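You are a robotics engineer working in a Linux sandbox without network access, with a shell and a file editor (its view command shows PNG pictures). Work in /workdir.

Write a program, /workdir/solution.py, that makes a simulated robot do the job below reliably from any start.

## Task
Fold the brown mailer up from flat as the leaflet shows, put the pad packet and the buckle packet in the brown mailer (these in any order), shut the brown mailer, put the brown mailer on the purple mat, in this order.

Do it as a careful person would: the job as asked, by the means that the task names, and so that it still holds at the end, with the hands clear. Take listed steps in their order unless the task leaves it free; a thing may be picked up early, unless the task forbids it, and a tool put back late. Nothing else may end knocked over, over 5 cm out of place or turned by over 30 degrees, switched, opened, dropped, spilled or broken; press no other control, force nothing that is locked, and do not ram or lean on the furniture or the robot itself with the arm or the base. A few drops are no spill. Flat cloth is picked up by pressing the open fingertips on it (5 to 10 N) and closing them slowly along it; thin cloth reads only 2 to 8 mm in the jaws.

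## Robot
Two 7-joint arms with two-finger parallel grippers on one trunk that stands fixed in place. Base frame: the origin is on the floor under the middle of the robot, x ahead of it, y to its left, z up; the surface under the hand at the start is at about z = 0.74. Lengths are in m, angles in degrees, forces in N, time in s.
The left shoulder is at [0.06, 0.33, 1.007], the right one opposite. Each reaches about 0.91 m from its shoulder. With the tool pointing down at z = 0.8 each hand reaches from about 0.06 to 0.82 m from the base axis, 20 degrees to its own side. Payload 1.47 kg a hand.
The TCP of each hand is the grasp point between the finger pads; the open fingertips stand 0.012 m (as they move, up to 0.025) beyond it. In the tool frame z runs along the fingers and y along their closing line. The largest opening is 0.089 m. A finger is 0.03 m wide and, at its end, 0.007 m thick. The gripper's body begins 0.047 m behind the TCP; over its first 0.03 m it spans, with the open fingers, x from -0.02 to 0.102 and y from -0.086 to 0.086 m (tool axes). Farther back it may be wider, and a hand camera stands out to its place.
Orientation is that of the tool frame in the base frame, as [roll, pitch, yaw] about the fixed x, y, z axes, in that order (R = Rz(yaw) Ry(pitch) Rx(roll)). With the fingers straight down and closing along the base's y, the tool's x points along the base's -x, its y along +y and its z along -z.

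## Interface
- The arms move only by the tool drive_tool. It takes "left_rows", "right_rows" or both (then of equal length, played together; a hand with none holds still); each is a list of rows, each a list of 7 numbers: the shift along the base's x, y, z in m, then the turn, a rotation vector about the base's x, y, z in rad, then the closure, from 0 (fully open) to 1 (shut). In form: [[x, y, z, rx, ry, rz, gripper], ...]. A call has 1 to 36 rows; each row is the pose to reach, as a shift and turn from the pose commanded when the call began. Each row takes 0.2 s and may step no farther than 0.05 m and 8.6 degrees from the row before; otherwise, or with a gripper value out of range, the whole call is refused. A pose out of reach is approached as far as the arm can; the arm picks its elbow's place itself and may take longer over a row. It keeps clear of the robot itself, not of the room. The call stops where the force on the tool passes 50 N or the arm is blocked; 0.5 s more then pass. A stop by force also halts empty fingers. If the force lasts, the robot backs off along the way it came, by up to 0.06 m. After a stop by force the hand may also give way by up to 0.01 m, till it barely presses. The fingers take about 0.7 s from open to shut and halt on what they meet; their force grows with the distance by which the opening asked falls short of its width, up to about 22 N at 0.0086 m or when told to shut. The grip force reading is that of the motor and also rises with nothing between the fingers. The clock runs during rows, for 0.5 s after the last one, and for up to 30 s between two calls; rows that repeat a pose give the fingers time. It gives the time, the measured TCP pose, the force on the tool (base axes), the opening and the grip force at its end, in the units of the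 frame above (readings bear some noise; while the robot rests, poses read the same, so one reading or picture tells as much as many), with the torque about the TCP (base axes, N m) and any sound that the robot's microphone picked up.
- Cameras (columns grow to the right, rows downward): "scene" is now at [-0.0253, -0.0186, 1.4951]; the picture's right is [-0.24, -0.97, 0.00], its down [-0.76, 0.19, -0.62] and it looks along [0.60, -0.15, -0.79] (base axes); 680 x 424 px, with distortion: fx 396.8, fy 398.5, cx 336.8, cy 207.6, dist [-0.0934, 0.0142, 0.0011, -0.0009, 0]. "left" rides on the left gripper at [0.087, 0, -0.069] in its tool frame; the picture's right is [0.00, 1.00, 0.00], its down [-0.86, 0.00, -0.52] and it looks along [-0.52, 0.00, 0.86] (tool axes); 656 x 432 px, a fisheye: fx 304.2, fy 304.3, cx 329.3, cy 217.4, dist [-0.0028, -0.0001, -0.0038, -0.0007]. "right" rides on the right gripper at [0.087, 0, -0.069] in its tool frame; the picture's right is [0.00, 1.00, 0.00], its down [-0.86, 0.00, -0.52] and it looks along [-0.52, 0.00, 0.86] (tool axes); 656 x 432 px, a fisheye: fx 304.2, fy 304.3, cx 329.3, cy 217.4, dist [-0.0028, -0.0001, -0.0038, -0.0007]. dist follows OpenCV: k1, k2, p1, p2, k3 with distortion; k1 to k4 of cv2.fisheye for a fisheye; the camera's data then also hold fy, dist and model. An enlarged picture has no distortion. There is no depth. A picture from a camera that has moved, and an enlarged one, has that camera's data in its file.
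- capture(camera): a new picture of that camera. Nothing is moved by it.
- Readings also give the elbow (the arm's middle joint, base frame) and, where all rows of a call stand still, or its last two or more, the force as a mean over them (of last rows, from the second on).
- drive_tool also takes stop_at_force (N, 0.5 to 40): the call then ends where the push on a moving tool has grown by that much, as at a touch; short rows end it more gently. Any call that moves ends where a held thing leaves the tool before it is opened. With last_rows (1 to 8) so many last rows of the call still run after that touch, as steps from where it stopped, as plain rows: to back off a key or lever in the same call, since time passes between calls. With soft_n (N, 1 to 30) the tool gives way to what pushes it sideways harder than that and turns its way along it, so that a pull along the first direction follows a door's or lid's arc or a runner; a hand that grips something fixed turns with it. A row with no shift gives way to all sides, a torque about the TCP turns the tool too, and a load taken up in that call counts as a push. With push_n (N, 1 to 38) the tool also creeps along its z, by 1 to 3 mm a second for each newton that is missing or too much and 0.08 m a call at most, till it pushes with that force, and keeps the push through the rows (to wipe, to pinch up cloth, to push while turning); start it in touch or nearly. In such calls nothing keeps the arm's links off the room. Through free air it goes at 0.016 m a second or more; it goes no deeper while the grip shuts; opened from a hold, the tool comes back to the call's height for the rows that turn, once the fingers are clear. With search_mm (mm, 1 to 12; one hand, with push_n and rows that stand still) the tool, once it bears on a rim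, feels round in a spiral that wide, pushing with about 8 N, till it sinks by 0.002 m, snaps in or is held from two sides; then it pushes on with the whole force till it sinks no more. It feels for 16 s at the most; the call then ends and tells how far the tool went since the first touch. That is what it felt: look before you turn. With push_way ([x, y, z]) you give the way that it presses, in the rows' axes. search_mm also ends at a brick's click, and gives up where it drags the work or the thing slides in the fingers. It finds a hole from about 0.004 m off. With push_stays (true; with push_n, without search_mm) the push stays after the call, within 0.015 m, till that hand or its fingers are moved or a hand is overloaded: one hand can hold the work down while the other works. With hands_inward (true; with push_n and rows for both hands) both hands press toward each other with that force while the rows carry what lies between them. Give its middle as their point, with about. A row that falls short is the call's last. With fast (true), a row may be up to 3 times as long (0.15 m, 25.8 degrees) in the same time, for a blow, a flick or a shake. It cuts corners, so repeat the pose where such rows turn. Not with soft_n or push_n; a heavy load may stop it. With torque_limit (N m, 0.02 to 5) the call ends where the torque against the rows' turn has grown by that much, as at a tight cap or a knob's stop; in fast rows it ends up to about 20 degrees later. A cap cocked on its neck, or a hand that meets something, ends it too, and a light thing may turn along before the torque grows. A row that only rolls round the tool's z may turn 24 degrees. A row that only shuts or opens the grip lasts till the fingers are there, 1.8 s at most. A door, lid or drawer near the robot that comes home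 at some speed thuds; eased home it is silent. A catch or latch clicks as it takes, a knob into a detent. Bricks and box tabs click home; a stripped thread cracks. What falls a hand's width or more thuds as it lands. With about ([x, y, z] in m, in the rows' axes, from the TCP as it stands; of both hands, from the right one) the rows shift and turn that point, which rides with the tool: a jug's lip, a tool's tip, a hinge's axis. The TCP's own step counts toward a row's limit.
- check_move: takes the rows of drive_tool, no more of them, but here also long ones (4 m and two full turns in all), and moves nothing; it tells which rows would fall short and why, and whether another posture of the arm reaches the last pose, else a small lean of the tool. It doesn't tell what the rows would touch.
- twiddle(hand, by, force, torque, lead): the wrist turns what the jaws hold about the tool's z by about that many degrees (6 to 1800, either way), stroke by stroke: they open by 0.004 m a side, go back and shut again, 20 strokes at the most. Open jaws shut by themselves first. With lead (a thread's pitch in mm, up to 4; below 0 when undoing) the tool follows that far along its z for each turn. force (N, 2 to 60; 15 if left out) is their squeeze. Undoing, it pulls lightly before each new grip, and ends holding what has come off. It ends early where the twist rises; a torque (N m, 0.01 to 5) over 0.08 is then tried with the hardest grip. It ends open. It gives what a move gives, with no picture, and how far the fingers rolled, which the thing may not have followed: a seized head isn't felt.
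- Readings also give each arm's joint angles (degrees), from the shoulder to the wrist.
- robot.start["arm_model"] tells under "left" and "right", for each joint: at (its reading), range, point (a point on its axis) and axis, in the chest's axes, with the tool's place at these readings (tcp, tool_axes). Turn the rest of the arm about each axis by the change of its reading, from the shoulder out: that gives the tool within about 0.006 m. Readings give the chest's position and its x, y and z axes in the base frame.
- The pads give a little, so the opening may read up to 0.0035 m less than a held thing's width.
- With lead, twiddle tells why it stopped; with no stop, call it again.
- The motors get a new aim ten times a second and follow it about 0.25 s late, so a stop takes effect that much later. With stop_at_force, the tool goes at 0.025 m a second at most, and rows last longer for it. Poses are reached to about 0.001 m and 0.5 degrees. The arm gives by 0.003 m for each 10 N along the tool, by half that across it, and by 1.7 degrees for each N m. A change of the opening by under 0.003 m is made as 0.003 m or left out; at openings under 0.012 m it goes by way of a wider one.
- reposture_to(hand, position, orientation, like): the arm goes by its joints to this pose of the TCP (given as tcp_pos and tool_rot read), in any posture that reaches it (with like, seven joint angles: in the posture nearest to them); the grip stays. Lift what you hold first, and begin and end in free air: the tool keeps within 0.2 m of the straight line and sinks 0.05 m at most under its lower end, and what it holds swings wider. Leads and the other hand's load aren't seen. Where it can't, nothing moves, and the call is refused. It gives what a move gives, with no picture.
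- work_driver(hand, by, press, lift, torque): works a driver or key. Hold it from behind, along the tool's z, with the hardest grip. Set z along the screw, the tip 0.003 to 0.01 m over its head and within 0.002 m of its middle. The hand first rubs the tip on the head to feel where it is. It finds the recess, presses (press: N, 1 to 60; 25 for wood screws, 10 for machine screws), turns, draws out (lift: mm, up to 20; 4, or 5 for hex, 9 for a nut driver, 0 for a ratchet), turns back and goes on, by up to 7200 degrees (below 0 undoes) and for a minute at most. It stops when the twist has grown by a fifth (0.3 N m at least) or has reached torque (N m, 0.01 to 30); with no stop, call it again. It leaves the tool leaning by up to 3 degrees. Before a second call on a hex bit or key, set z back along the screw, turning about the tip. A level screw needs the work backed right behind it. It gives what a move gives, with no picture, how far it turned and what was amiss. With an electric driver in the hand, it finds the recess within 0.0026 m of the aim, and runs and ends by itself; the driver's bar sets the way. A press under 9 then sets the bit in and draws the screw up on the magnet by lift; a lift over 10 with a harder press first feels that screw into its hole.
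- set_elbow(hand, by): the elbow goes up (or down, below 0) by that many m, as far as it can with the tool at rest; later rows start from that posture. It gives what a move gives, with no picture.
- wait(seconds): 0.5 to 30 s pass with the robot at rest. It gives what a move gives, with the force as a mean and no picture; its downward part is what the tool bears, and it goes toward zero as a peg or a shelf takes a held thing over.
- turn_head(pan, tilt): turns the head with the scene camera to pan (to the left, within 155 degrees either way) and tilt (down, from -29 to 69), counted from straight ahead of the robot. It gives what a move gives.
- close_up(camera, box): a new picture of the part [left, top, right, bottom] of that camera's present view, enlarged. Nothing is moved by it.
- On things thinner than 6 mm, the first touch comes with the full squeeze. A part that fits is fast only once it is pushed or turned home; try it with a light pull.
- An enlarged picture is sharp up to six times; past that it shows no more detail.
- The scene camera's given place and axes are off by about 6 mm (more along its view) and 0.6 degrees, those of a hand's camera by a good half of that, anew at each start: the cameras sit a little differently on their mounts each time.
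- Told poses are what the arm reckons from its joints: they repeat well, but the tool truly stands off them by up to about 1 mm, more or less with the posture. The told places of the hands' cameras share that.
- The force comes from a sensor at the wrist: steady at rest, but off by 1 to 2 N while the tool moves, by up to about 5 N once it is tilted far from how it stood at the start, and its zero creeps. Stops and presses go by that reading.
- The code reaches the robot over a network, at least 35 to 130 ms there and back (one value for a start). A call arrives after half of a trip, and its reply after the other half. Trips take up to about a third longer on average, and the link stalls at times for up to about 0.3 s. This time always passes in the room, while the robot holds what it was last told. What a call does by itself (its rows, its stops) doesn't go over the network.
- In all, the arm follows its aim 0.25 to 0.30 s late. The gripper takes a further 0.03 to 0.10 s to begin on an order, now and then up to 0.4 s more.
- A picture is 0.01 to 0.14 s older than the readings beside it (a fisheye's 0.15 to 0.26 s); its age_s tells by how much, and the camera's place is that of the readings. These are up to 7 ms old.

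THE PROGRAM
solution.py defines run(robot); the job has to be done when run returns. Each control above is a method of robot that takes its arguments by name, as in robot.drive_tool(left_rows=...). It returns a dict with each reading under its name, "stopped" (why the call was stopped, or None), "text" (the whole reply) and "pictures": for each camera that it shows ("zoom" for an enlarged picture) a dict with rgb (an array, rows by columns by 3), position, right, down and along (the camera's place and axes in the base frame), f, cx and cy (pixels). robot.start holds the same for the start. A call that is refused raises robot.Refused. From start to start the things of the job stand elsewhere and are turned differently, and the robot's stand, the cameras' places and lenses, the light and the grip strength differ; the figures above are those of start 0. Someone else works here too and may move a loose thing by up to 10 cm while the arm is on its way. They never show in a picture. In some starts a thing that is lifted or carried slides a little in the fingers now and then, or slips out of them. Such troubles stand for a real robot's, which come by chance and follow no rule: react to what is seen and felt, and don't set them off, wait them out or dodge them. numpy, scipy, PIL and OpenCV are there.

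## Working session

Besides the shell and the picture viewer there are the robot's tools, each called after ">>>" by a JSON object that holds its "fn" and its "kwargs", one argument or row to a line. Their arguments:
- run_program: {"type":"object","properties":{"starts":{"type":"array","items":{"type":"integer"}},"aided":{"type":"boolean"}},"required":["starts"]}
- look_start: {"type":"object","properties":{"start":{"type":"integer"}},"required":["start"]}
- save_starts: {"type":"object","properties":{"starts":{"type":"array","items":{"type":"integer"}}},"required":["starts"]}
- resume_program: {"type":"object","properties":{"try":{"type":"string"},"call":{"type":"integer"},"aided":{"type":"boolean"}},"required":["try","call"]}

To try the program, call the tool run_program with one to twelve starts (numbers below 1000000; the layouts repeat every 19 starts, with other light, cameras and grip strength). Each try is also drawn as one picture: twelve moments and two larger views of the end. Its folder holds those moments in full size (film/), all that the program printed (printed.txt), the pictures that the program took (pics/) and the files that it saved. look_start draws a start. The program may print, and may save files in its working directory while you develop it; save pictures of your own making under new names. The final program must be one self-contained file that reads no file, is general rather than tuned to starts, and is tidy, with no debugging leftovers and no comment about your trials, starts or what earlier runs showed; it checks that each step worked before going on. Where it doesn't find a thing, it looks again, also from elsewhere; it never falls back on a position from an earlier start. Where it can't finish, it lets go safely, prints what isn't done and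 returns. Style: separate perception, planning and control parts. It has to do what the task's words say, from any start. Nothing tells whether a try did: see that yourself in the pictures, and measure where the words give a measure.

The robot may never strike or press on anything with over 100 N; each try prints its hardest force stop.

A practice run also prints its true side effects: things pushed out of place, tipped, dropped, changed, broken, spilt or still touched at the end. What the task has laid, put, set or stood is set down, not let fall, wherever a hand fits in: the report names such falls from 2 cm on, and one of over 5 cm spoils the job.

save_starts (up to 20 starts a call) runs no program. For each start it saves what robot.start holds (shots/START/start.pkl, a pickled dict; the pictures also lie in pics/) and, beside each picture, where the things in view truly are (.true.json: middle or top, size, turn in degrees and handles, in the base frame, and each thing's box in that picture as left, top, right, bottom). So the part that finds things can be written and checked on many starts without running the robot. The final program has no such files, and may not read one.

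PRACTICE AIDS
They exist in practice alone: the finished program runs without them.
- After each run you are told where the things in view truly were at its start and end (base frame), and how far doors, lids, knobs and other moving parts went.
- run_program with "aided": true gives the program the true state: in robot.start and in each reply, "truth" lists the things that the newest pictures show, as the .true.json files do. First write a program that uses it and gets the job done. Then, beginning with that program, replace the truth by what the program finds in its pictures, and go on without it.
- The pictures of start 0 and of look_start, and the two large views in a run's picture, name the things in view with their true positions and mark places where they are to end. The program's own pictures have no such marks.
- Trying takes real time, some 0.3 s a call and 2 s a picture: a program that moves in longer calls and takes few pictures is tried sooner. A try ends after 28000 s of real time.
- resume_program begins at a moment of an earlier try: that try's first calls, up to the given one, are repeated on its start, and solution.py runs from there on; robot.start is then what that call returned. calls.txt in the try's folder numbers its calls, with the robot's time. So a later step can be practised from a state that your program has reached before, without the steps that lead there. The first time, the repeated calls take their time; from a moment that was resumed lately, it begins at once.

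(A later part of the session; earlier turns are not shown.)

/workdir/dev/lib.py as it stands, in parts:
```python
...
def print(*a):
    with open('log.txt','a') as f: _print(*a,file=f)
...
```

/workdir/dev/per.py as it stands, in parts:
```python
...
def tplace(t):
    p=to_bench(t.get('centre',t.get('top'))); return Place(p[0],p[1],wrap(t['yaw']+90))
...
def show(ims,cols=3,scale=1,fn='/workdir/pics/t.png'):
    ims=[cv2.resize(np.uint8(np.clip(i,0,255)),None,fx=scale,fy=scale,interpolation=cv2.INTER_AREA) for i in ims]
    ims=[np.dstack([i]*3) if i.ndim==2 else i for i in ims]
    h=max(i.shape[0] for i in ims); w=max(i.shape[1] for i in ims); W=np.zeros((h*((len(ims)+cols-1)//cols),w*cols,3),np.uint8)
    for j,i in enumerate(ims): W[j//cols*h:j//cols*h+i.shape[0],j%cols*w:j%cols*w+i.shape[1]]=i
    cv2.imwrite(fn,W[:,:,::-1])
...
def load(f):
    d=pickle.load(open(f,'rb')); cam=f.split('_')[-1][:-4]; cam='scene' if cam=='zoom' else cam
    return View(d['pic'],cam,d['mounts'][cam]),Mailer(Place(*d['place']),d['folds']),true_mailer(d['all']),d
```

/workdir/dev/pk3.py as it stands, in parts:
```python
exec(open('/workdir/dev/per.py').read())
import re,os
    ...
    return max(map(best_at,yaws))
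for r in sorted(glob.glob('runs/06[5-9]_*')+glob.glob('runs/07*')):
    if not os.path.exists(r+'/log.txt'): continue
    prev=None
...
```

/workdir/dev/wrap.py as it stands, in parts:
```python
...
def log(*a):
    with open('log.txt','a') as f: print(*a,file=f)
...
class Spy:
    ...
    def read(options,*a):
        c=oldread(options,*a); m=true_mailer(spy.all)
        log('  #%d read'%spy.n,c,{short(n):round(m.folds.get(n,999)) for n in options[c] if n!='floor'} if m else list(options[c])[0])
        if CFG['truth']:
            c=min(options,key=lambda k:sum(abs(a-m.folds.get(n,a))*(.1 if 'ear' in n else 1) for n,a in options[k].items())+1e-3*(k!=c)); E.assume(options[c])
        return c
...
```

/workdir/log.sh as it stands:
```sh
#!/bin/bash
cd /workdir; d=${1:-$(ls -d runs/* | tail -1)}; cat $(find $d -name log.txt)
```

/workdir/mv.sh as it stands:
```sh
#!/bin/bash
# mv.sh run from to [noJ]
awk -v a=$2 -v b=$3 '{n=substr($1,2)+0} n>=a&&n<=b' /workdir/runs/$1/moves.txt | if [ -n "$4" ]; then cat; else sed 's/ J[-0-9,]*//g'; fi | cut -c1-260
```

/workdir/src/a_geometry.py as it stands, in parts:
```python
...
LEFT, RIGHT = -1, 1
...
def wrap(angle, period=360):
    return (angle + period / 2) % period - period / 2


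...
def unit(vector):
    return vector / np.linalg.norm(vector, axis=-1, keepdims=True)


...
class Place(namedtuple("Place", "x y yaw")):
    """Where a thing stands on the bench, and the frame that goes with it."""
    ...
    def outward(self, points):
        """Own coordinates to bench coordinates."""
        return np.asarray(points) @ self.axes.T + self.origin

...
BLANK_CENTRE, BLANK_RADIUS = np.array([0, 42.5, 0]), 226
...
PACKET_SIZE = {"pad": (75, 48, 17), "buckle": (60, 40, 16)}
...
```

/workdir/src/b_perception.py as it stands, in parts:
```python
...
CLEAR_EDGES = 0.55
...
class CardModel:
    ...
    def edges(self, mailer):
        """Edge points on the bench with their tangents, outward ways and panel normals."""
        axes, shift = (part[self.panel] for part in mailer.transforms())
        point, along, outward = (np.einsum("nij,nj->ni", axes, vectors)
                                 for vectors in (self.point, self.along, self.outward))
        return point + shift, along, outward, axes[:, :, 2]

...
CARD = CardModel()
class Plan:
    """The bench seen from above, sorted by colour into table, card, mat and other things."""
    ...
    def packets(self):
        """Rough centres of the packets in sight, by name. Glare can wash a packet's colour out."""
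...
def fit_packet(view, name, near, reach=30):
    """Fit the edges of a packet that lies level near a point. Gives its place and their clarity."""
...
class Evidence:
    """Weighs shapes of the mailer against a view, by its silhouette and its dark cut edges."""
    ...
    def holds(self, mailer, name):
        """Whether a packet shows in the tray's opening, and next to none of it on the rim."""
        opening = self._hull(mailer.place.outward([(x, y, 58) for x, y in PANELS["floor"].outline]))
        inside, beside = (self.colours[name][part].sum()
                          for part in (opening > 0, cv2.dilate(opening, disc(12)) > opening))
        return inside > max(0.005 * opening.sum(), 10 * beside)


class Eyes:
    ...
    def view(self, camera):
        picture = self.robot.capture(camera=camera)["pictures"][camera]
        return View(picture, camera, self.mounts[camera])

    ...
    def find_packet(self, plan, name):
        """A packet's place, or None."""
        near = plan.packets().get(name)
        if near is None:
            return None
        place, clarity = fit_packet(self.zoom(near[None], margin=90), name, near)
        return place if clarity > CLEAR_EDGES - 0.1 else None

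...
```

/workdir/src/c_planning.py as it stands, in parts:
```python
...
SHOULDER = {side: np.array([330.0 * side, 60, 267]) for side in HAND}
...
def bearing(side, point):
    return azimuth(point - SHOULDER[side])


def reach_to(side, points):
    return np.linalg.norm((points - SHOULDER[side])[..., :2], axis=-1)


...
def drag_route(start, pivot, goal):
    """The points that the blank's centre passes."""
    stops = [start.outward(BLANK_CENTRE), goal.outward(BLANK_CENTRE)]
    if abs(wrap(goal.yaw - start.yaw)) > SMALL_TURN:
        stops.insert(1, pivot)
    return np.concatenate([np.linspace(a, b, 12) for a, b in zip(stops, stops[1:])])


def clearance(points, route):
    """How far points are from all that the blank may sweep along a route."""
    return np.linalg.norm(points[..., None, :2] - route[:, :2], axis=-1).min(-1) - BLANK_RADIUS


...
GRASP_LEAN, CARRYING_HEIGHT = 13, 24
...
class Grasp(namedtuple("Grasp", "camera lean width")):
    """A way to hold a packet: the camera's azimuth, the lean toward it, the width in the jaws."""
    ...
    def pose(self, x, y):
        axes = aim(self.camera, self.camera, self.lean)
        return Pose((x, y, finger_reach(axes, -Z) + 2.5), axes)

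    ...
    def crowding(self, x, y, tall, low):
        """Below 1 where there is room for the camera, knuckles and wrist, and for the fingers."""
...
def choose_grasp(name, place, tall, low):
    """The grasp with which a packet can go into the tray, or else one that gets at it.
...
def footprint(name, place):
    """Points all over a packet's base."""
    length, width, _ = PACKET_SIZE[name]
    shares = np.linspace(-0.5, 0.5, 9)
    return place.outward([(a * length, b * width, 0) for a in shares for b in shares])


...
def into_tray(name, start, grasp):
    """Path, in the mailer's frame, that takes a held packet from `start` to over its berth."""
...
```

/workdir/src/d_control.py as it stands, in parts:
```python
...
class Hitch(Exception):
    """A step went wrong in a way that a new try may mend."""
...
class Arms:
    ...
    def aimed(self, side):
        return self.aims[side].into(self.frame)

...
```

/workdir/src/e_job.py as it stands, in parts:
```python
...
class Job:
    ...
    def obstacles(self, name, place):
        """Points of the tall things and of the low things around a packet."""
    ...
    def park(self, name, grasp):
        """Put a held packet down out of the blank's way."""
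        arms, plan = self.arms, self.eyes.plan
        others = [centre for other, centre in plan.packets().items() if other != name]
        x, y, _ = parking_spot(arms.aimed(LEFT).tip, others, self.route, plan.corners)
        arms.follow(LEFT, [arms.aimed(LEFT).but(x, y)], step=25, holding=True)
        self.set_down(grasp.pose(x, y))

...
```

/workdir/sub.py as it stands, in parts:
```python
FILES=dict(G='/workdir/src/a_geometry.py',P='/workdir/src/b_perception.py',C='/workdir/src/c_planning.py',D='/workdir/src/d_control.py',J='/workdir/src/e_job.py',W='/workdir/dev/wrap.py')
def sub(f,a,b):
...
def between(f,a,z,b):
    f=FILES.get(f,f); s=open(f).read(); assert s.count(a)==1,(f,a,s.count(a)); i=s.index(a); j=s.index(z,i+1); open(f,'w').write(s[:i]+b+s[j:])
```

```bash
cd /workdir && cat src/d_control.py && ./log.sh runs/073_start93 | sed -n '/put the buckle/,$p' | cut -c1-200
```

```text
# ================================================================================================
# Control
# ================================================================================================

class Hitch(Exception):
    """A step went wrong in a way that a new try may mend."""


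class GiveUp(Exception):
    """The job cannot be finished."""


def fingertip_length(gap):
    """From the TCP to the fingertips, which reach farther as the jaws shut."""
    return np.sqrt(55.0 ** 2 - (gap / 2 - 9) ** 2) - 29.9


def tcp_of(pose):
    """A bench pose as the robot takes it: the TCP's position and axes in the base frame."""
    return to_base(pose.tip - fingertip_length(pose.gap) * pose.axes[:, 2]), BENCH_AXES @ pose.axes


class Arms:
    """Moves both hands through poses given in `frame`."""

    def __init__(self, robot):
        self.robot, self.reading, self.frame = robot, robot.start, BENCH
        self.aims = {side: self._measured(side, self.gap(side)) for side in HAND}
        self.zero = {side: np.zeros(3) for side in HAND}

    def _measured(self, side, gap):
        angles = self.reading[f"{HAND[side]}_tool_rot"]
        axes = BENCH_AXES.T @ Rotation.from_euler("xyz", angles, degrees=True).as_matrix()
        tcp = to_bench(self.reading[f"{HAND[side]}_tcp_pos"])
        return Pose(tcp + fingertip_length(gap) * axes[:, 2], axes, gap)

    def gap(self, side):
        return 1000 * self.reading[f"{HAND[side]}_finger_gap"]

    def on_wall(self, side):
        """Whether the jaws hold three layers of card."""
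        return 7.5 < self.gap(side) < 12

    def aimed(self, side):
        return self.aims[side].into(self.frame)

    def relaxed(self, side):
        """The pose at which the hand would stand as it does but press on nothing."""
        return self._measured(side, self.aims[side].gap).into(self.frame)

    def force(self, side):
        push = np.array(self.reading[f"{HAND[side]}_ft_force"]) - self.zero[side]
        return push @ BENCH_AXES @ self.frame.axes

    def tare(self, side):
        self.zero[side] = np.array(self.reading[f"{HAND[side]}_ft_force"])

    def heard(self, sound):
        return re.search(f"heard.*{sound}", self.reading["text"]) is not None

    def wait(self, seconds):
        self.reading = self.robot.wait(seconds=seconds)

    def follow(self, side, path, **manner):
        return self.move({side: path}, **manner)

    def probe(self, paths):
        """Move where the fingers should meet nothing, and stop if they do."""
        if self.move(paths, step=5, stop_at_force=8):
            raise Hitch("a finger came down on something")

    def move(self, paths, step=35, swing=8, holding=False, **options):
        """Play paths, by side, together. Tells whether a touch (stop_at_force) ended them."""
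        rows = self._rows(paths, step, swing)
        while rows:
            count = 1
            while count < min(len(rows), 36) and all(
                    self.aims[side].angle_to(pose) < 170 for side, pose in rows[count].items()):
                count += 1
            self.reading = self.robot.drive_tool(**options, **{
                f"{HAND[side]}_rows": [self._row(side, row[side]) for row in rows[:count]]
                for side in rows[0]})
            why = self.reading["stopped"]
            if not why and "out of reach" not in self.reading["text"]:
                self.aims.update(rows[count - 1])
                rows = rows[count:]
                continue
            at_row = re.search(r"row (\d+)", why or "")
            done = min(int(at_row.group(1)), count) if at_row else count
            resting = {side: self.aims[side] for side in HAND if side not in rows[0]}
            self._resume_from(rows[:done], resting)
            if not why:
                if max(np.linalg.norm(self.aims[s].tip - rows[done - 1][s].tip) for s in paths) > 12:
                    raise Hitch("a pose is out of reach")
                rows = rows[done:]
            elif "left the tool" in why:
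                if holding:
                    raise Hitch("the load slipped from the fingers")
                rows = [{**resting, **row} for row in rows[done - 1:]]
            elif "stop_at_force" in options:
                return True
            else:
                raise Hitch(why)
        return False

    def _rows(self, paths, step, swing):
        """The paths as bench poses, with as many in between as the steps' limits call for."""
        rows, last = [], {side: self.aims[side] for side in paths}
        for index in range(max(map(len, paths.values()))):
            goal = {side: path[min(index, len(path) - 1)].out_of(self.frame)
                    for side, path in paths.items()}
            count = int(np.ceil(max(
                max(np.linalg.norm(pose.tip - last[side].tip) / step, 1,
                    pose.angle_to(last[side]) / swing, abs(pose.gap - last[side].gap) / 25)
                for side, pose in goal.items()) - 1e-6))
            rows += [{side: last[side].toward(goal[side], (k + 1) / count) for side in paths}
                     for k in range(count)]
            last = goal
        return rows

    def _row(self, side, pose):
        (start, start_axes), (end, end_axes) = tcp_of(self.aims[side]), tcp_of(pose)
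        closure = np.clip(1 - pose.gap / FULL_GAP, 0, 1)
        return np.r_[end - start, turn_between(start_axes, end_axes), closure].tolist()

    def _resume_from(self, rows, resting):
        """After a call that fell short, take over the poses that the robot now holds."""
        if "now the measured one" in self.reading["text"]:
            self.aims.update({side: self._measured(side, resting[side].gap) for side in resting})
        for side, pose in rows[-1].items():
            measured = self._measured(side, pose.gap)
            if "row's line" in self.reading["text"]:
                line = [self.aims[side]] + [row[side] for row in rows]
                measured = min((a.toward(b, s) for a, b in zip(line, line[1:])
                                for s in np.linspace(0, 1, 21)),
                               key=lambda p: np.linalg.norm(p.tip - measured.tip))
            self.aims[side] = measured

    def repose(self, side, pose, posture=None, frame=None):
        """Go through free air by the joints, into a known posture. The jaws stay as they are."""
        goal = pose.out_of(frame or self.frame).but(gap=self.aims[side].gap)
        for higher in (0, 8, 20):
            pose = goal.moved(z=higher)
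            position, axes = tcp_of(pose)
            with suppress(self.robot.Refused):
                self.reading = self.robot.reposture_to(
                    hand=HAND[side], position=position.tolist(),
                    orientation=Rotation.from_matrix(axes).as_euler("xyz", degrees=True).tolist(),
                    like=[float(angle) for angle in posture or elbow_out(side, pose)])
                break
        else:
            raise Hitch("the arm finds no way to its next pose")
        self.aims[side] = self._measured(side, pose.gap) if self.reading["stopped"] else pose
        if self.reading["stopped"]:
            raise Hitch(self.reading["stopped"])

    def stand_aside(self, *sides):
        """Wait beside the mailer, or out of the head's view if it is not before the robot."""
        if self.frame.near(USUAL_PLACE, 130, 45):
            self._wait_at(sides, ASIDE, self.frame._replace(yaw=0))
        else:
            self.clear_view(*sides)

    def clear_view(self, *sides):
        self._wait_at(sides, OUT_OF_VIEW, BENCH)

    def _wait_at(self, sides, pose, frame):
        """A change of posture swings the hand about, so the hand first rises along a line."""
        for side in sides:
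            here, there = self.aims[side], pose.on(side).out_of(frame)
            if np.linalg.norm(there.tip - here.tip) > 10:
                if here.tip[2] < 230:
                    with suppress(Hitch):
                        self.follow(side, [here.but(*there.tip).into(self.frame)], step=45)
                self.repose(side, there, WIDE_POSTURE, BENCH)

    def retreat(self, side):
        """Open a hand where it is, draw it back and stand it aside."""
        if self.aimed(side).tip[2] < 150:
            eased = self.relaxed(side).but(gap=np.clip(self.gap(side) + 12, 25, FULL_GAP))
            with suppress(Hitch):
                self.follow(side, [eased] * 3 + [eased.backed(90)])
        self.stand_aside(side)

    def press(self, side, pose, force):
        """Come down on a point from above and bear on it, without pushing it sideways."""
        touching = pose.moved(z=finger_reach(pose.axes, -Z, pose.gap))
        self.tare(side)
        self.follow(side, [touching.moved(z=z) for z in (25, 6, 1, -3)])
        for _ in range(3):
            felt = self.force(side)
            deeper = np.clip((force - felt[2]) / 2.2, -3, 5)
            if abs(deeper) < 1 and np.linalg.norm(felt[:2]) < 2:
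                break
            yielding = felt[:2] / 2 * (1 + deeper / max(felt[2] / 2.2, 2))
            self.follow(side, [self.aimed(side).moved(*yielding, -deeper)] * 2)

    def lift(self, side, height):
        eased = self.aimed(side).but(*self.relaxed(side).tip)
        self.follow(side, [eased, eased.moved(z=4), eased.but(z=max(height, eased.tip[2] + 4))])

    def crack(self, side, peel):
        """Break the crease of a flap that lies flat, which leaves its edge off the table."""
        self.follow(side, [peel.hover(50), peel.hover(8)])
        self.tare(side)
        inset = peel.bites[0][1] - 1.6
        self.follow(side, peel.meet(inset), step=3)
        level = self.relaxed(side).tip[2]
        for count, (angle, push) in enumerate(peel.bites + peel.bites[-1:] * 3):
            riding = self.relaxed(side).tip[2] > level + 1.2
            if count >= len(peel.bites) and not riding:
                break
            inset += np.clip((push - self.force(side) @ peel.flap.flat) / 1.6, -2, 4) * (not riding)
            self.follow(side, peel.bite(inset, angle))
        inset += min(0, peel.push / 1.6 - self.force(side) @ peel.flap.flat / 1.8)
        for quarter in range(4):
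            self.follow(side, peel.lift(inset, quarter))
            push = self.force(side) @ peel.flap.along(peel.crack * (quarter + 1) / 4)
            if push < 1:
                self.lift(side, 100)
                raise Hitch("the pad lost the flap's edge")
            inset += peel.give / 4 + np.clip((peel.push - push) / 2, -1.5, 2.5)
        self.follow(side, peel.lower(inset), step=10)

    def raise_flap(self, side, peel, angle):
        """Get a pad well under the edge of a cracked flap and carry the flap up."""
        inset = 3
        self.follow(side, peel.engage(inset))
        while self.force(side) @ peel.flap.flat < 1.5 and inset < 9:
            inset += 2
            self.follow(side, peel.engage(inset)[-2:])
        inset += np.clip((peel.push - self.force(side) @ peel.flap.flat) / 2, -1.5, 1.5)
        self.follow(side, peel.raise_to(angle, inset))

    def crease(self, side, bend, leave, seconds):
        """Overbend a panel and hold it there, so that the card takes a set."""
        self.follow(side, bend)
        self.wait(seconds)
        self.follow(side, leave)


#272 t=544 real=1262 put the buckle packet in
  #274 track 0.024 err -0.0,-0.9,-0.1
  #276 packet buckle scene 0.93 err 1.0,-0.2,-1.0
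  #279 packet buckle left 0.77 err -0.5,1.4,0.0
  #289 packet buckle scene 0.93 err 0.9,0.7,-1.0
  #292 packet buckle left 0.77 err 0.6,1.6,0.0
  #296 track 0.024 err 0.0,-1.0,-0.1
  #299 ['set_down', 'pack'] ["stopped in row 4 (left hand): the force on the tool changed by as much as was asked; the commanded pose now lies on the row's line, as far along as the tool got"]
  #303 ['set_down', 'pack'] ["stopped in row 5 (left hand): the force on the tool changed by as much as was asked; the commanded pose now lies on the row's line, as far along as the tool got"]
  #307 TRACK FAIL 0.513 err -64.0,-8.8,21.6
  #309 find 64.8,470.5,-22.1 err -0.8,-0.6,0.1
  #309 HITCH the mailer is not where it was
  #313 track 0.014 err -0.1,-1.2,-0.1
  #324 track 0.001 err 0.2,-1.1,-0.0
  #326 packet buckle scene 0.91 err 1.5,0.8,-1.0
  #329 packet buckle left 0.76 err 0.3,1.5,0.0
  #339 packet buckle scene 0.91 err 1.7,0.7,-1.0
  #342 packet buckle left 0.77 err 0.5,1.4,0.0
  #346 track 0.001 err 0.3,-1.0,-0.0
  #349 ['set_down', 'pack'] ["stopped in row 13 (left hand): the force on the tool changed by as much as was asked; the commanded pose now lies on the row's line, as far along as the tool got"]
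  #354 TRACK FAIL 0.495 err -56.2,-12.2,25.6
  #356 find 55.3,473.3,-26.0 err -1.1,-0.2,0.0
  #356 HITCH the mailer is not where it was
  #360 track 0.016 err 0.1,-0.9,-0.1
  #371 track 0.000 err -0.0,-0.8,-0.2
#371 t=720 real=1581 put the pad packet in
  #372 track 0.000 err -0.0,-0.9,-0.2
  #374 packet pad scene 0.86 err -0.1,0.4,-1.0
  #377 packet pad left 0.79 err -0.2,2.6,1.0
  #381 track 0.000 err -0.0,-0.7,-0.2
  #384 ['set_down', 'pack'] ["stopped in row 12 (left hand): the force on the tool changed by as much as was asked; the commanded pose now lies on the row's line, as far along as the tool got"]
  #389 track 0.008 err 0.2,-0.9,-0.2
#389 t=754 real=1635 fold the tuck flap
  #391 track 0.008 err 0.5,-0.9,-0.2
  #396 track 0.001 err 0.2,-0.9,-0.2
  #404 read 72 {'tuck': 73}
#404 t=790 real=1713 fold the right wing
  #405 track 0.011 err 0.2,-1.1,-0.1
  #412 read 88 {'RWg': 86}
#412 t=810 real=1762 fold the left wing
  #418 track 0.016 err -0.1,-1.0,-0.2
  #423 track 0.015 err -0.1,-0.7,-0.0
  #430 read 88 {'LWg': 89}
#430 t=844 real=1829 shut the lid
  #436 track 0.015 err 0.2,-0.8,-0.4
  #444 ['lower_lid', 'shut'] ['stopped in row 3 (left hand): the held thing left the tool; the commanded pose is now the measured one']
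  #452 track 0.005 err 0.1,-0.9,-0.3
  #454 lid 90 81.9
#456 t=896 real=1918 put the mailer on the mat
  #461 track 0.003 err 0.2,-1.1,-0.4
  #471 track 0.001 err 1.5,-0.4,-0.1
#472 t=926 real=1964 END
```

```bash
cd /workdir && ./mv.sh 073_start93 272 308 J; echo; ./mv.sh 073_start93 346 354 J
```

```text
#273 repose<_wait_at l -430.0,-115.6,249.8 g0.0 F0.5,0.2,0.1 J-126,60,133,136,-40,93,-97 | 
#277 repose<pick l -220.8,653.6,94.7 g0.0 F0.5,0.6,0.1 J-29,35,48,102,-40,50,52 | 
#278 pick<pack l -221.3,653.9,39.4 g66.1 F0.3,0.7,-0.1 J-25,41,42,103,-45,44,56 | 
#280 pick<pack l -222.3,655.4,26.5 g66.5 F0.6,0.7,0.1 J-24,42,41,103,-46,43,57 | 
#281 probe<pick l -223.0,655.2,4.7 g66.1 F0.5,0.7,0.2 J-22,44,39,102,-48,41,59 | 
#282 pick<pack l -223.3,655.1,28.9 g39.5 F0.4,0.4,-0.2 J-24,41,41,103,-45,43,57 | 
#283 park<pack l -222.8,656.1,28.7 g39.5 F0.6,0.5,-0.2 J-24,41,41,103,-45,43,56 | 
#284 set_down<park l -223.4,657.0,5.7 g39.5 F0.4,0.5,-0.1 J-23,44,40,102,-48,42,58 |  buc -223.0,655.0,-74.0 z10 t0
#285 set_down<park l -219.6,642.5,88.5 g47.5 F0.8,0.4,-0.1 J-29,34,48,105,-40,48,54 | 
#286 _wait_at<clear_view l -430.0,349.8,250.1 g47.5 F0.1,0.4,0.1 J-46,-48,20,148,19,68,-21 | 
#287 repose<_wait_at l -430.3,349.8,250.4 g47.5 F0.7,0.0,-0.2 J-124,63,132,136,-42,95,-95 | 
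#290 repose<pick l -221.4,655.2,94.8 g47.5 F0.8,0.7,-0.1 J-28,36,48,101,-40,50,52 | 
#291 pick<pack l -221.3,654.5,39.5 g65.7 F0.4,0.4,0.1 J-25,41,42,103,-45,44,56 | 
#293 pick<pack l -222.0,656.2,26.7 g65.7 F0.7,0.6,-0.1 J-24,42,41,102,-46,43,58 | 
#294 probe<pick l -221.7,655.1,4.0 g65.7 F0.5,0.4,0.2 J-22,44,38,102,-48,41,59 | 
#295 pick<pack l -221.5,655.0,29.6 g39.1 F0.2,0.3,-0.2 J-25,41,42,103,-46,44,58 |  buc -221.0,654.0,-74.0 z35 t0
#297 pack l -240.8,-25.2,29.1 g39.1 F0.6,-0.1,-0.2 J-70,54,83,134,-54,62,-99 |  buc -240.0,441.0,122.0 z34 t0
#298 pack l 39.1,0.1,74.1 g39.1 F1.0,-0.5,-0.4 J-25,63,79,106,-52,64,-112 |  box 65.3,469.0,-21.1 tilt 2 buc 39.0,463.0,89.0 z79 t13
#299 set_down<pack l 38.3,0.3,65.7 g39.1 F0.7,-0.2,0.9 J-25,64,78,106,-52,64,-112 | lid=-1 box 65.7,470.9,-22.2
#300 set_down<pack l 39.0,0.0,74.3 g39.1 F1.0,-0.2,-0.2 J-25,63,79,106,-51,64,-112 | 
#301 pack l -290.8,147.7,28.8 g39.1 F0.1,0.4,-0.3 J-43,36,49,117,-44,36,19 |  buc -288.0,612.0,-104.0 z28 t1
#302 pack l -225.4,190.7,29.2 g39.1 F0.4,0.6,0.0 J-22,40,39,103,-43,42,56 |  buc -221.0,654.0,-74.0 z28 t1
#303 set_down<pack l -224.5,190.9,10.2 g39.1 F0.3,0.5,0.3 J-22,42,38,103,-46,41,58 | 
#304 set_down<pack l -221.0,176.6,93.6 g47.5 F0.6,0.5,0.1 J-26,32,44,106,-37,47,52 | 
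#305 _wait_at<clear_view l -430.0,-117.1,249.7 g47.5 F0.2,0.2,0.0 J-45,-47,19,148,18,68,-20 | 
#306 repose<_wait_at l -430.2,-117.3,249.9 g47.5 F0.6,0.4,-0.4 J-124,63,132,136,-41,95,-96 | 
#308 repose<_wait_at l -254.7,-22.7,259.4 g47.5 F0.4,0.3,-0.2 J-88,46,121,122,-38,86,-105 | 

#347 pack l -240.2,-24.7,29.0 g39.5 F0.5,0.0,-0.6 J-71,54,83,134,-54,62,-99 |  buc -241.0,441.0,122.0 z34 t0
#348 pack l 38.8,-0.1,74.4 g39.5 F0.8,-0.2,-0.4 J-25,63,79,106,-51,64,-112 |  box 59.4,468.7,-22.2 buc 38.0,463.0,89.0 z79 t13
#349 set_down<pack l 38.5,3.5,15.5 g39.5 F1.2,-0.1,0.1 J-23,67,73,106,-56,59,-112 |  box 58.9,472.2,-24.2 buc 38.0,467.0,89.0 z20 t13
#350 set_down<pack l 19.5,18.4,96.4 g47.5 F1.0,-0.5,-0.6 J-28,62,81,104,-49,67,-116 |  box 56.3,473.3,-26.0
#351 pack l -170.2,-25.4,119.4 g47.5 F1.2,-0.2,-0.1 J-68,62,97,128,-47,73,-127 | 
#352 _wait_at<clear_view l -429.0,-114.2,249.7 g47.5 F1.2,0.0,-0.1 J-109,72,122,124,-40,108,-152 | 
#353 repose<_wait_at l -429.1,-114.5,249.7 g47.5 F0.3,0.3,-0.3 J-126,61,132,136,-40,94,-97 | 
```

```bash
cd /workdir && grep -n "GRASP_LEAN\|^def reach_to\|^def clearance" -A1 src/*.py | head -30; ./log.sh runs/073_start103 | sed -n '/put the buckle/,/put the pad/p' | cut -c1-150; ./mv.sh 073_start103 340 372 J | head -24
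```

```text
src/c_planning.py:61:def reach_to(side, points):
src/c_planning.py-62-    return np.linalg.norm((points - SHOULDER[side])[..., :2], axis=-1)
--
src/c_planning.py:263:def clearance(points, route):
src/c_planning.py-264-    """How far points are from all that the blank may sweep along a route."""
--
src/c_planning.py:410:GRASP_LEAN, CARRYING_HEIGHT = 13, 24
src/c_planning.py-411-SWING_X = -290  # so far from the tray the hand's camera can swing round
--
src/c_planning.py:452:               for lean in (GRASP_LEAN, -10, -25, -38)
src/c_planning.py-453-               for swing in sorted(swings, key=lambda s: abs(wrap(place.yaw + s - 40)))]
--
src/e_job.py:440:        if grasp.lean != GRASP_LEAN or grasp.width != PACKET_SIZE[name][1]:
src/e_job.py-441-            self.park(name, grasp)
#342 t=690 real=1561 put the buckle packet in
  #344 track 0.027 err 0.6,0.4,0.1
  #346 packet buckle scene 0.77 err -0.7,-1.7,-1.0
  #349 packet buckle left 0.88 err 0.5,-0.1,0.0
  #359 packet buckle scene 0.78 err -1.0,-0.3,-1.0
  #362 packet buckle left 0.86 err 0.2,1.3,0.0
  #366 track 0.027 err 0.3,0.2,0.1
  #368 ['set_down', 'pack'] ["stopped in row 3 (left hand): the force on the tool changed by as much as was asked; the commanded pose now lies on the 
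  #371 ['set_down', 'pack'] ["stopped in row 5 (left hand): the force on the tool changed by as much as was asked; the commanded pose now lies on the 
  #375 TRACK FAIL 0.497 err -62.7,-10.9,23.6
  #377 find 63.4,473.0,-22.4 err 0.2,1.2,0.6
  #377 HITCH the mailer is not where it was
  #381 track 0.053 err 0.8,0.6,0.4
  #392 track 0.019 err 0.7,-0.1,0.4
  #394 packet buckle scene 0.77 err -0.8,-0.4,1.0
  #397 packet buckle left 0.72 err 16.4,-20.7,1.0
  #399 ['probe', 'pick'] ["stopped in row 5 (left hand): the force on the tool changed by as much as was asked; the commanded pose now lies on the row
  #399 HITCH a finger came down on something
  #404 track 0.018 err 0.4,0.1,0.4
  #406 packet buckle scene 0.79 err -0.7,-0.5,1.0
  #409 packet buckle left 0.87 err 1.3,0.5,0.0
  #419 packet buckle scene 0.77 err -0.7,-1.3,0.0
  #422 packet buckle left 0.86 err 0.7,-1.1,0.0
  #426 track 0.019 err 0.5,0.1,0.4
  #433 TRACK FAIL 0.437 err -46.3,-18.1,23.3
  #436 find 45.6,479.0,-22.6 err -0.3,1.3,0.4
  #436 HITCH the mailer is not where it was
  #440 track 0.056 err 0.3,0.6,0.3
  #451 track 0.021 err 0.6,0.1,0.5
#451 t=866 real=1823 put the pad packet in
#340 _wait_at<stand_aside r 255.6,-22.5,259.8 g0.0 F1.1,0.5,-0.4 J-84,52,121,122,-42,90,-132 | 
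#341 repose<_wait_at r 255.4,-22.6,259.6 g0.0 F1.0,0.3,-0.7 J-88,46,121,122,-38,87,-104 | 
#343 repose<_wait_at l -432.0,-106.9,249.9 g0.0 F0.1,0.1,0.3 J-126,61,133,136,-40,94,-97 | 
#347 repose<pick l -247.6,587.3,95.0 g0.0 F0.1,0.1,0.3 J-53,29,64,120,-32,42,-9 |  box 0.2,460.7,0.5
#348 pick<pack l -247.3,586.6,39.5 g66.0 F-0.4,0.3,0.0 J-45,35,54,121,-39,35,-5 | 
#350 pick<pack l -246.2,588.6,26.4 g66.0 F-0.2,0.0,0.2 J-43,36,51,120,-41,33,-3 | 
#351 probe<pick l -246.3,588.4,4.3 g66.0 F-0.1,0.3,0.1 J-40,38,47,120,-43,31,-1 | 
#352 pick<pack l -246.5,588.4,29.2 g39.6 F-0.2,0.1,-0.6 J-43,35,52,121,-39,34,-4 | 
#353 park<pack l -245.1,588.6,28.9 g39.6 F-0.2,0.1,-0.4 J-43,35,52,120,-39,34,-4 |  buc -246.0,587.0,53.0 z34 t0
#354 set_down<park l -244.8,589.2,5.5 g39.6 F-0.2,0.5,0.1 J-41,38,49,120,-43,32,-1 | 
#355 set_down<park l -253.6,577.3,87.6 g47.5 F-0.3,-0.2,-0.5 J-54,27,63,123,-30,39,-10 | 
#356 _wait_at<clear_view l -429.9,349.8,250.2 g47.5 F0.1,0.2,-0.2 J-143,60,136,142,-32,80,-25 | 
#357 repose<_wait_at l -429.4,349.8,249.9 g47.5 F-0.3,0.3,0.0 J-124,63,132,136,-42,95,-95 | 
#360 repose<pick l -245.2,586.6,94.7 g47.5 F-0.2,-0.1,-0.3 J-52,29,63,120,-32,42,-9 | 
#361 pick<pack l -245.5,586.0,39.2 g65.5 F-0.3,0.2,0.2 J-44,34,53,121,-39,34,-4 | 
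#363 pick<pack l -244.2,588.3,26.7 g65.5 F-0.4,0.3,0.0 J-42,36,50,120,-41,33,-2 | 
#364 probe<pick l -244.0,588.2,4.6 g65.5 F-0.4,0.1,0.0 J-39,38,47,120,-43,31,-1 | 
#365 pick<pack l -244.9,587.5,28.8 g39.1 F-0.3,0.0,-0.2 J-44,35,52,121,-41,34,-2 | 
#367 pack l 39.3,-0.2,74.9 g39.1 F-0.5,0.2,-0.5 J-24,58,76,107,-47,61,-114 |  box 63.2,469.1,-21.7 buc 40.0,462.0,-90.0 z77 t13
#368 set_down<pack l 39.2,0.1,68.1 g39.6 F0.0,-0.5,0.9 J-24,59,75,107,-47,60,-114 | lid=-1 box 63.1,471.6,-23.0
#369 set_down<pack l 39.1,0.4,74.2 g39.6 F0.0,0.0,-0.5 J-24,58,76,107,-47,61,-114 | 
#370 pack l -244.3,129.4,29.1 g39.1 F-0.5,0.4,-0.4 J-42,34,50,121,-37,33,-4 |  buc -246.0,587.0,53.0 z31 t1
#371 set_down<pack l -244.0,130.0,6.6 g39.6 F-0.6,0.5,0.2 J-39,36,46,120,-40,30,-3 | 
#372 set_down<pack l -253.2,117.6,89.1 g47.5 F-0.2,0.1,0.0 J-52,25,60,123,-27,38,-12 | 
```

```bash
cd /workdir && ./ed <<'EOF'
sub('C','''    def strain(self, x, y):
''','''    def enters(self, name):
        """Whether a packet held like this can go into the tray."""
        return self.lean == GRASP_LEAN and self.width == PACKET_SIZE[name][1]

    def effort(self, x, y, obstacles):
        return max(self.strain(x, y), self.crowding(x, y, *obstacles))

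    def strain(self, x, y):
''')
between('C','def choose_grasp(','def footprint(','''def choose_grasp(name, place, obstacles, limit=1.0):
    """The grasp with which a packet can go into the tray, or else one that gets at it.

    `obstacles` are points that the hand must keep clear of, and points that the fingers must.
    """
    length, width, _ = PACKET_SIZE[name]
    options = [Grasp(place.yaw + swing, lean, size)
               for size, swings in ((width, (0, 180)), (length, (90, 270)))
               for lean in (GRASP_LEAN, -10, -25, -38)
               for swing in sorted(swings, key=lambda s: abs(wrap(place.yaw + s - 40)))]
    return min(options, key=lambda grasp: max(grasp.effort(place.x, place.y, obstacles), limit))


''')
between('C','def parking_spot(','def into_tray(','''def free_spots(packet, others, route, table_corners):
    """Spots in easy reach of the left hand that are clear of blank and packets, nearest first."""
    low, high = table_corners + [[55], [-55]]
    x, y = np.mgrid[low[0]:high[0]:15, low[1]:high[1]:15]
    spots = np.stack([x.ravel(), y.ravel(), np.zeros(x.size)], 1)
    lack = np.maximum(55 - clearance(spots, route), 0)
    lack += np.maximum(abs(reach_to(LEFT, spots) - 500) - 110, 0)
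    for other in others:
        lack += np.maximum(120 - np.linalg.norm(spots - other, axis=1), 0)
    spots = spots[lack < lack.min() + 2]
    return spots[np.argsort(np.linalg.norm(spots - packet, axis=1)), :2]


def parking_spot(name, grasp, spots, obstacles):
    """The first spot from which a packet held in a grasp can later go straight into the tray."""
    yaw = grasp.camera + 90 * (grasp.width != PACKET_SIZE[name][1])
    possible = [spot for spot in spots if grasp.effort(*spot, obstacles) < 1] or spots
    return next((spot for spot in possible
                 if choose_grasp(name, Place(*spot, yaw), obstacles, 0.97).enters(name)),
                possible[0])


''')
sub('J','''        grasp = choose_grasp(name, rough, *self.obstacles(name, rough))
''','''        grasp = choose_grasp(name, rough, self.obstacles(name, rough))
''')
sub('J','''        place, clarity = fit_packet(eyes.view("left"), name, rough)
        if clarity < CLEAR_EDGES or abs(wrap(place.yaw - rough.yaw, 180)) > 20:
            raise Hitch(f"the {name} packet is not where it was")
''','''        place = self.confirm(name, rough)
''')
sub('J','''    def pick(self, name):
''','''    def confirm(self, name, rough):
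        """A packet's place by the hand camera. Under glare, two sightings by the head will do."""
        place, clarity = fit_packet(self.eyes.view("left"), name, rough)
        if clarity > CLEAR_EDGES and abs(wrap(place.yaw - rough.yaw, 180)) < 20:
            return place
        earlier, self.sighting = self.sighting, rough.origin
        if earlier is None or np.linalg.norm(earlier - rough.origin) > 5:
            raise Hitch(f"the {name} packet is not where it was")
        return rough

    def pick(self, name):
''')
sub('J','''self.mat = self.work_place = self.tray_place = self.pivot = None''','''self.mat = self.work_place = self.tray_place = self.pivot = self.sighting = None''')
sub('J','''        x, y, _ = parking_spot(arms.aimed(LEFT).tip, others, self.route, plan.corners)
''','''        spots = free_spots(arms.aimed(LEFT).tip, others, self.route, plan.corners)
        x, y = parking_spot(name, grasp, spots, self.obstacles())
''')
between('J','    def obstacles(self, name, place):','    def confirm(','''    def obstacles(self, name=None, place=None):
        """Points of the tall things and of the low things, with a packet's close neighbour."""
        plan = self.eyes.plan
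        low = [CARD.edges(self.eyes.mailer)[0]]
        tall = np.r_[low[0], plan.leaflet_points[::23] + 90 * Z]
        for other, centre in plan.packets().items():
            if place and other != name and np.linalg.norm(centre - place.origin) < 130:
                neighbour = self.eyes.find_packet(plan, other) or Place(*centre[:2], place.yaw)
                low.append(footprint(other, neighbour))
        return tall, np.concatenate(low)

''')
sub('J','''        if grasp.lean != GRASP_LEAN or grasp.width != PACKET_SIZE[name][1]:
            self.park(name, grasp)
            grasp = self.pick(name)
''','''        if not grasp.enters(name):
            self.park(name, grasp)
            raise Hitch(f"the {name} packet has to be taken in another way")
''')
sub('P','CLEAR_EDGES = 0.55','FAINT_EDGES, CLEAR_EDGES = 0.45, 0.6')
sub('P','clarity > CLEAR_EDGES - 0.1','clarity > FAINT_EDGES')
EOF
cat > /tmp/a.py <<'EOF'
exec(open('/workdir/dev/per.py').read()); exec(open('/workdir/src/c_planning.py').read())
import re,os
n=0
for r in sorted(glob.glob('runs/069*')+glob.glob('runs/07*')):
    txt=open(r+'/log.txt').read()
    for m in re.finditer(r'#(\d+) packet (\w+) scene',txt):
        f='%s/%03d_scene.pkl'%(r,int(m[1])-1)
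        if not os.path.exists(f): continue
        v,M,T,d=load(f)
        if 'put the' not in d['step']: continue
        name=m[2]; plan=Plan(v); t=tplace(d['all'][name+' packet'])
        low=CARD.edges(M)[0]; ob=(np.r_[low,plan.leaflet_points[::23]+90*Z],low)
        g=choose_grasp(name,t,ob); n+=1
        if g.enters(name): continue
        st=[eval(l) for l in open(r+'/states.txt')][-1]; wp=Place(*st['work'])
        route=drag_route(wp,wp.outward(BLANK_CENTRE),wp)
        t0=time.time()
        spots=free_spots(t.origin,[c for o,c in plan.packets().items() if o!=name],route,plan.corners)
        s=parking_spot(name,g,spots,ob); g2=choose_grasp(name,Place(*s,t.yaw),ob)
        print(f[5:-10],name,np.array(t),g.lean,g.width,'%.2f'%g.effort(t.x,t.y,ob),'->',s,len(spots),g2.enters(name),'%.2f %.2f'%(g2.strain(*s),g2.crowding(*s,*ob)),'%.1fs'%(time.time()-t0))
print(n)
EOF
grep -n "def drag_route" -A14 src/c_planning.py; python /tmp/a.py
```

```text
255:def drag_route(start, pivot, goal):
256-    """The points that the blank's centre passes."""
257-    stops = [start.outward(BLANK_CENTRE), goal.outward(BLANK_CENTRE)]
258-    if abs(wrap(goal.yaw - start.yaw)) > SMALL_TURN:
259-        stops.insert(1, pivot)
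260-    return np.concatenate([np.linspace(a, b, 12) for a, b in zip(stops, stops[1:])])
261-
262-
263-def clearance(points, route):
264-    """How far points are from all that the blank may sweep along a route."""
265-    return np.linalg.norm(points[..., None, :2] - route[:, :2], axis=-1).min(-1) - BLANK_RADIUS
266-
267-
268-# --- Folding the tray ---------------------------------------------------------------------------
269-
069_start58/269 buckle [-200.  773. -169.] -38 40 0.99 -> [-345.  663.] 146 True 0.88 0.22 0.2s
069_start59/265 buckle [-360.  717.  127.] -10 40 0.88 -> [-360.  666.] 158 True 0.95 0.23 0.2s
070_start64/296 pad [-209.  835.  -62.] -38 48 0.97 -> [-272.  668.] 176 True 0.96 0.23 0.2s
070_start67/289 buckle [-427.  710.  -87.] -10 40 0.87 -> [-430.  650.] 256 True 0.95 0.16 0.2s
070_start71/321 pad [-236.  738.  -94.] -10 48 0.91 -> [-250.  663.] 294 True 0.97 0.28 0.3s
070_start74/269 buckle [-227.  648.  -74.] -10 40 0.78 -> [-249.  642.] 240 True 0.93 0.91 0.3s
070_start74/282 buckle [-228.  646.  -74.] -10 40 0.78 -> [-249.  642.] 240 True 0.93 0.85 0.3s
071_start77/312 buckle [-200.  773. -169.] -38 40 0.99 -> [-345.  665.] 147 True 0.88 0.22 0.2s
071_start78/269 buckle [-360.  717.  127.] -10 40 0.88 -> [-362.  666.] 156 True 0.95 0.23 0.2s
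071_start80/278 buckle [-331.  703. -121.] -10 40 0.86 -> [-335.  665.] 172 True 0.95 0.33 0.2s
071_start83/321 pad [-209.  835.  -62.] -38 48 0.97 -> [-272.  668.] 176 True 0.96 0.23 0.2s
071_start84/304 buckle [-254.  580.   54.] -10 40 0.67 -> [-255.  569.] 125 True 0.81 0.95 0.3s
071_start84/317 buckle [-256.  579.   54.] -10 40 0.66 -> [-255.  569.] 125 True 0.81 0.85 0.3s
073_start102/299 pad [-209.  835.  -62.] -38 48 0.97 -> [-272.  668.] 176 True 0.96 0.23 0.2s
073_start103/345 buckle [-247.  589.   53.] -10 40 0.68 -> [-255.  569.] 129 True 0.80 0.91 0.2s
073_start103/358 buckle [-245.  587.   53.] -10 40 0.68 -> [-255.  569.] 128 True 0.80 0.94 0.2s
073_start103/393 buckle [-245.  587.   53.] -10 40 0.68 -> [-255.  569.] 129 True 0.80 0.90 0.2s
073_start103/405 buckle [-273.  640.   53.] -25 40 0.68 -> [-330.  644.] 128 True 0.91 0.96 0.3s
073_start103/418 buckle [-275.  638.   53.] -10 40 0.90 -> [-330.  644.] 129 True 0.91 0.80 0.3s
073_start86/283 buckle [-427.  710.  -87.] -10 40 0.87 -> [-430.  648.] 262 True 0.95 0.16 0.2s
073_start90/297 pad [-236.  738.  -94.] -10 48 0.91 -> [-267.  665.] 296 True 0.97 0.26 0.2s
073_start90/330 pad [-26. 465.  90.] -10 48 2.10 -> [-282.  470.] 296 True 0.65 0.48 0.2s
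073_start90/335 pad [-26. 465.  90.] -10 48 2.10 -> [-282.  468.] 295 True 0.65 0.47 0.2s
073_start90/338 pad [-26. 465.  90.] -10 48 2.10 -> [-280.  470.] 294 True 0.65 0.49 0.2s
073_start93/275 buckle [-222.  654.  -74.] -10 40 0.79 -> [-243.  627.] 231 True 0.90 0.75 0.2s
073_start93/288 buckle [-222.  654.  -74.] -10 40 0.79 -> [-243.  627.] 231 True 0.90 0.77 0.2s
073_start93/325 buckle [-221.  654.  -74.] -10 40 0.79 -> [-243.  642.] 231 True 0.93 0.97 0.3s
073_start93/338 buckle [-223.  655.  -74.] -10 40 0.79 -> [-243.  642.] 231 True 0.93 0.94 0.2s
109
```

```bash
cd /workdir && ./ed <<'EOF'
between('C','    def effort(self, x, y, obstacles):','def footprint(','''    def spare_reach(self, x, y):
        """What the left arm's length and wrist have to spare in this grasp at a spot."""
        tip, axes, _ = self.pose(x, y)
        back = SHOULDER[LEFT] - tip + 300 * Z
        wrist = tip - 272 * axes[:, 2] + 76 * unit(back - axes[:, 2] * (back @ axes[:, 2]))
        return min(615 - np.linalg.norm(wrist - SHOULDER[LEFT]),
                   3 * (145 - abs(wrap(self.camera - bearing(LEFT, tip)))))

    def spare_room(self, x, y, tall, low):
        """How well camera, knuckles and wrist clear the tall points, and the fingers the low."""
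        tip, axes, _ = self.pose(x, y)
        hand = [(95, 0, -108), (0, 70, -75), (0, -70, -75), (-45, 0, -125)]
        fingers = [(a, b * (self.opening / 2 + 4), 0) for a in (-10, 0, 10) for b in (-1, 1)]
        return min(cdist(tip + parts @ axes.T, points).min() / needed - 1
                   for needed, parts, points in ((45, hand, tall), (11, fingers, low))) * 45

    def margin(self, x, y, obstacles):
        return min(self.spare_reach(x, y), self.spare_room(x, y, *obstacles))


def choose_grasp(name, place, obstacles, enough=0):
    """The grasp with which a packet can go into the tray, or else one that gets at it."""
    length, width, _ = PACKET_SIZE[name]
    options = [Grasp(place.yaw + swing, lean, size)
               for size, swings in ((width, (0, 180)), (length, (90, 270)))
               for lean in (GRASP_LEAN, -10, -25, -38)
               for swing in sorted(swings, key=lambda s: abs(wrap(place.yaw + s - 40)))]
    return max(options, key=lambda grasp: min(grasp.margin(place.x, place.y, obstacles), enough))


''')
sub('C','''    possible = [spot for spot in spots if grasp.effort(*spot, obstacles) < 1] or spots
    return next((spot for spot in possible
                 if choose_grasp(name, Place(*spot, yaw), obstacles, 0.97).enters(name)),
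''','''    possible = [spot for spot in spots if grasp.margin(*spot, obstacles) > 0] or spots
    return next((spot for spot in possible
                 if choose_grasp(name, Place(*spot, yaw), obstacles, enough=18).enters(name)),
''')
EOF
sed -i "s/g.effort(t.x,t.y,ob)/g.margin(t.x,t.y,ob)/; s/g2.strain(\*s),g2.crowding/g2.spare_reach(*s),g2.spare_room/" /tmp/a.py; python /tmp/a.py | awk 'NR%2==1'; ./log.sh runs/073_start90 | sed -n '/put the pad/,/fold the tuck/p' | cut -c1-150; ls runs/073_start90/3[23]*pkl
cat > /tmp/b.py <<'EOF'
exec(open('/workdir/dev/per.py').read())
ims=[]
for f in sorted(glob.glob('runs/073_start90/3[2-4]*_zoom.pkl'))[:5]:
    v,M,T,d=load(f); E=Evidence(v,M)
    if abs(M.place.x)<30: 
        print(f,E.holds(M,'pad'),E.colours['pad'].sum()); ims+=[v.rgb]
show(ims[:4],2,0.8)
EOF
python /tmp/b.py
```

```text
069_start58/269 buckle [-200.  773. -169.] -38 40 3.92 -> [-345.  663.] 146 True 74.03 157.00 0.2s
070_start64/296 pad [-209.  835.  -62.] -38 48 17.58 -> [-272.  668.] 176 True 26.51 152.16 0.2s
070_start71/321 pad [-236.  738.  -94.] -10 48 52.43 -> [-250.  663.] 294 True 19.35 115.12 0.2s
070_start74/282 buckle [-228.  646.  -74.] -10 40 21.31 -> [-249.  627.] 240 True 59.84 20.28 0.3s
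071_start78/269 buckle [-360.  717.  127.] -10 40 70.83 -> [-362.  666.] 156 True 30.72 147.89 0.2s
071_start83/321 pad [-209.  835.  -62.] -38 48 17.58 -> [-272.  668.] 176 True 26.51 148.59 0.2s
071_start84/317 buckle [-256.  579.   54.] -10 40 42.12 -> [-300.  584.] 125 True 111.79 19.43 0.3s
073_start103/345 buckle [-247.  589.   53.] -10 40 30.29 -> [-315.  569.] 129 True 128.85 23.31 0.2s
073_start103/393 buckle [-245.  587.   53.] -10 40 32.23 -> [-315.  569.] 129 True 128.85 19.55 0.3s
073_start103/418 buckle [-275.  638.   53.] -10 40 4.76 -> [-345.  644.] 129 True 56.05 25.38 0.3s
073_start90/297 pad [-236.  738.  -94.] -10 48 52.43 -> [-267.  665.] 296 True 19.28 130.66 0.2s
073_start90/335 pad [-26. 465.  90.] -10 48 -23.67 -> [-282.  468.] 295 True 216.91 49.69 0.2s
073_start93/275 buckle [-222.  654.  -74.] -10 40 14.38 -> [-258.  627.] 231 True 60.67 20.78 0.2s
073_start93/325 buckle [-221.  654.  -74.] -10 40 11.74 -> [-258.  627.] 231 True 60.67 20.59 0.2s
109
#295 t=615 real=1362 put the pad packet in
  #296 track 0.029 err 0.2,-0.7,0.4
  #298 packet pad scene 0.87 err 0.3,-1.3,1.0
  #301 packet pad left 0.89 err 0.5,0.7,1.0
  #311 packet pad scene 0.82 err 0.9,0.3,0.0
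  #314 packet pad left 0.77 err 1.0,1.3,0.0
  #318 track 0.030 err 0.4,-0.8,0.3
  #326 track 0.058 err 0.1,-0.7,0.3
  #326 HITCH the pad packet is not in the mailer
  #329 track 0.057 err 0.2,-0.7,0.3
  #331 packet pad scene 0.23 err 377.6,202.5,59.0
  #336 packet pad scene 0.41 err 396.5,231.4,-17.0
  #339 packet pad scene 0.24 err 407.5,204.6,-43.0
  #341 HITCH the pad packet is not in sight
  #343 track 0.056 err 0.1,-1.1,0.3
#343 t=686 real=1496 fold the tuck flap
runs/073_start90/326_zoom.pkl
runs/073_start90/329_zoom.pkl
runs/073_start90/330_scene.pkl
runs/073_start90/331_zoom.pkl
runs/073_start90/333_scene.pkl
runs/073_start90/335_scene.pkl
runs/073_start90/336_zoom.pkl
runs/073_start90/338_scene.pkl
runs/073_start90/339_zoom.pkl
runs/073_start90/326_zoom.pkl False 126
runs/073_start90/329_zoom.pkl False 122
runs/073_start90/331_zoom.pkl False 0
runs/073_start90/336_zoom.pkl False 0
runs/073_start90/339_zoom.pkl False 0
numpy/_core/fromnumeric.py:3860: RuntimeWarning: Mean of empty slice.
  return _methods._mean(a, axis=axis, dtype=dtype,
numpy/_core/_methods.py:144: RuntimeWarning: invalid value encountered in divide
  ret = ret.dtype.type(ret / rcount)
```

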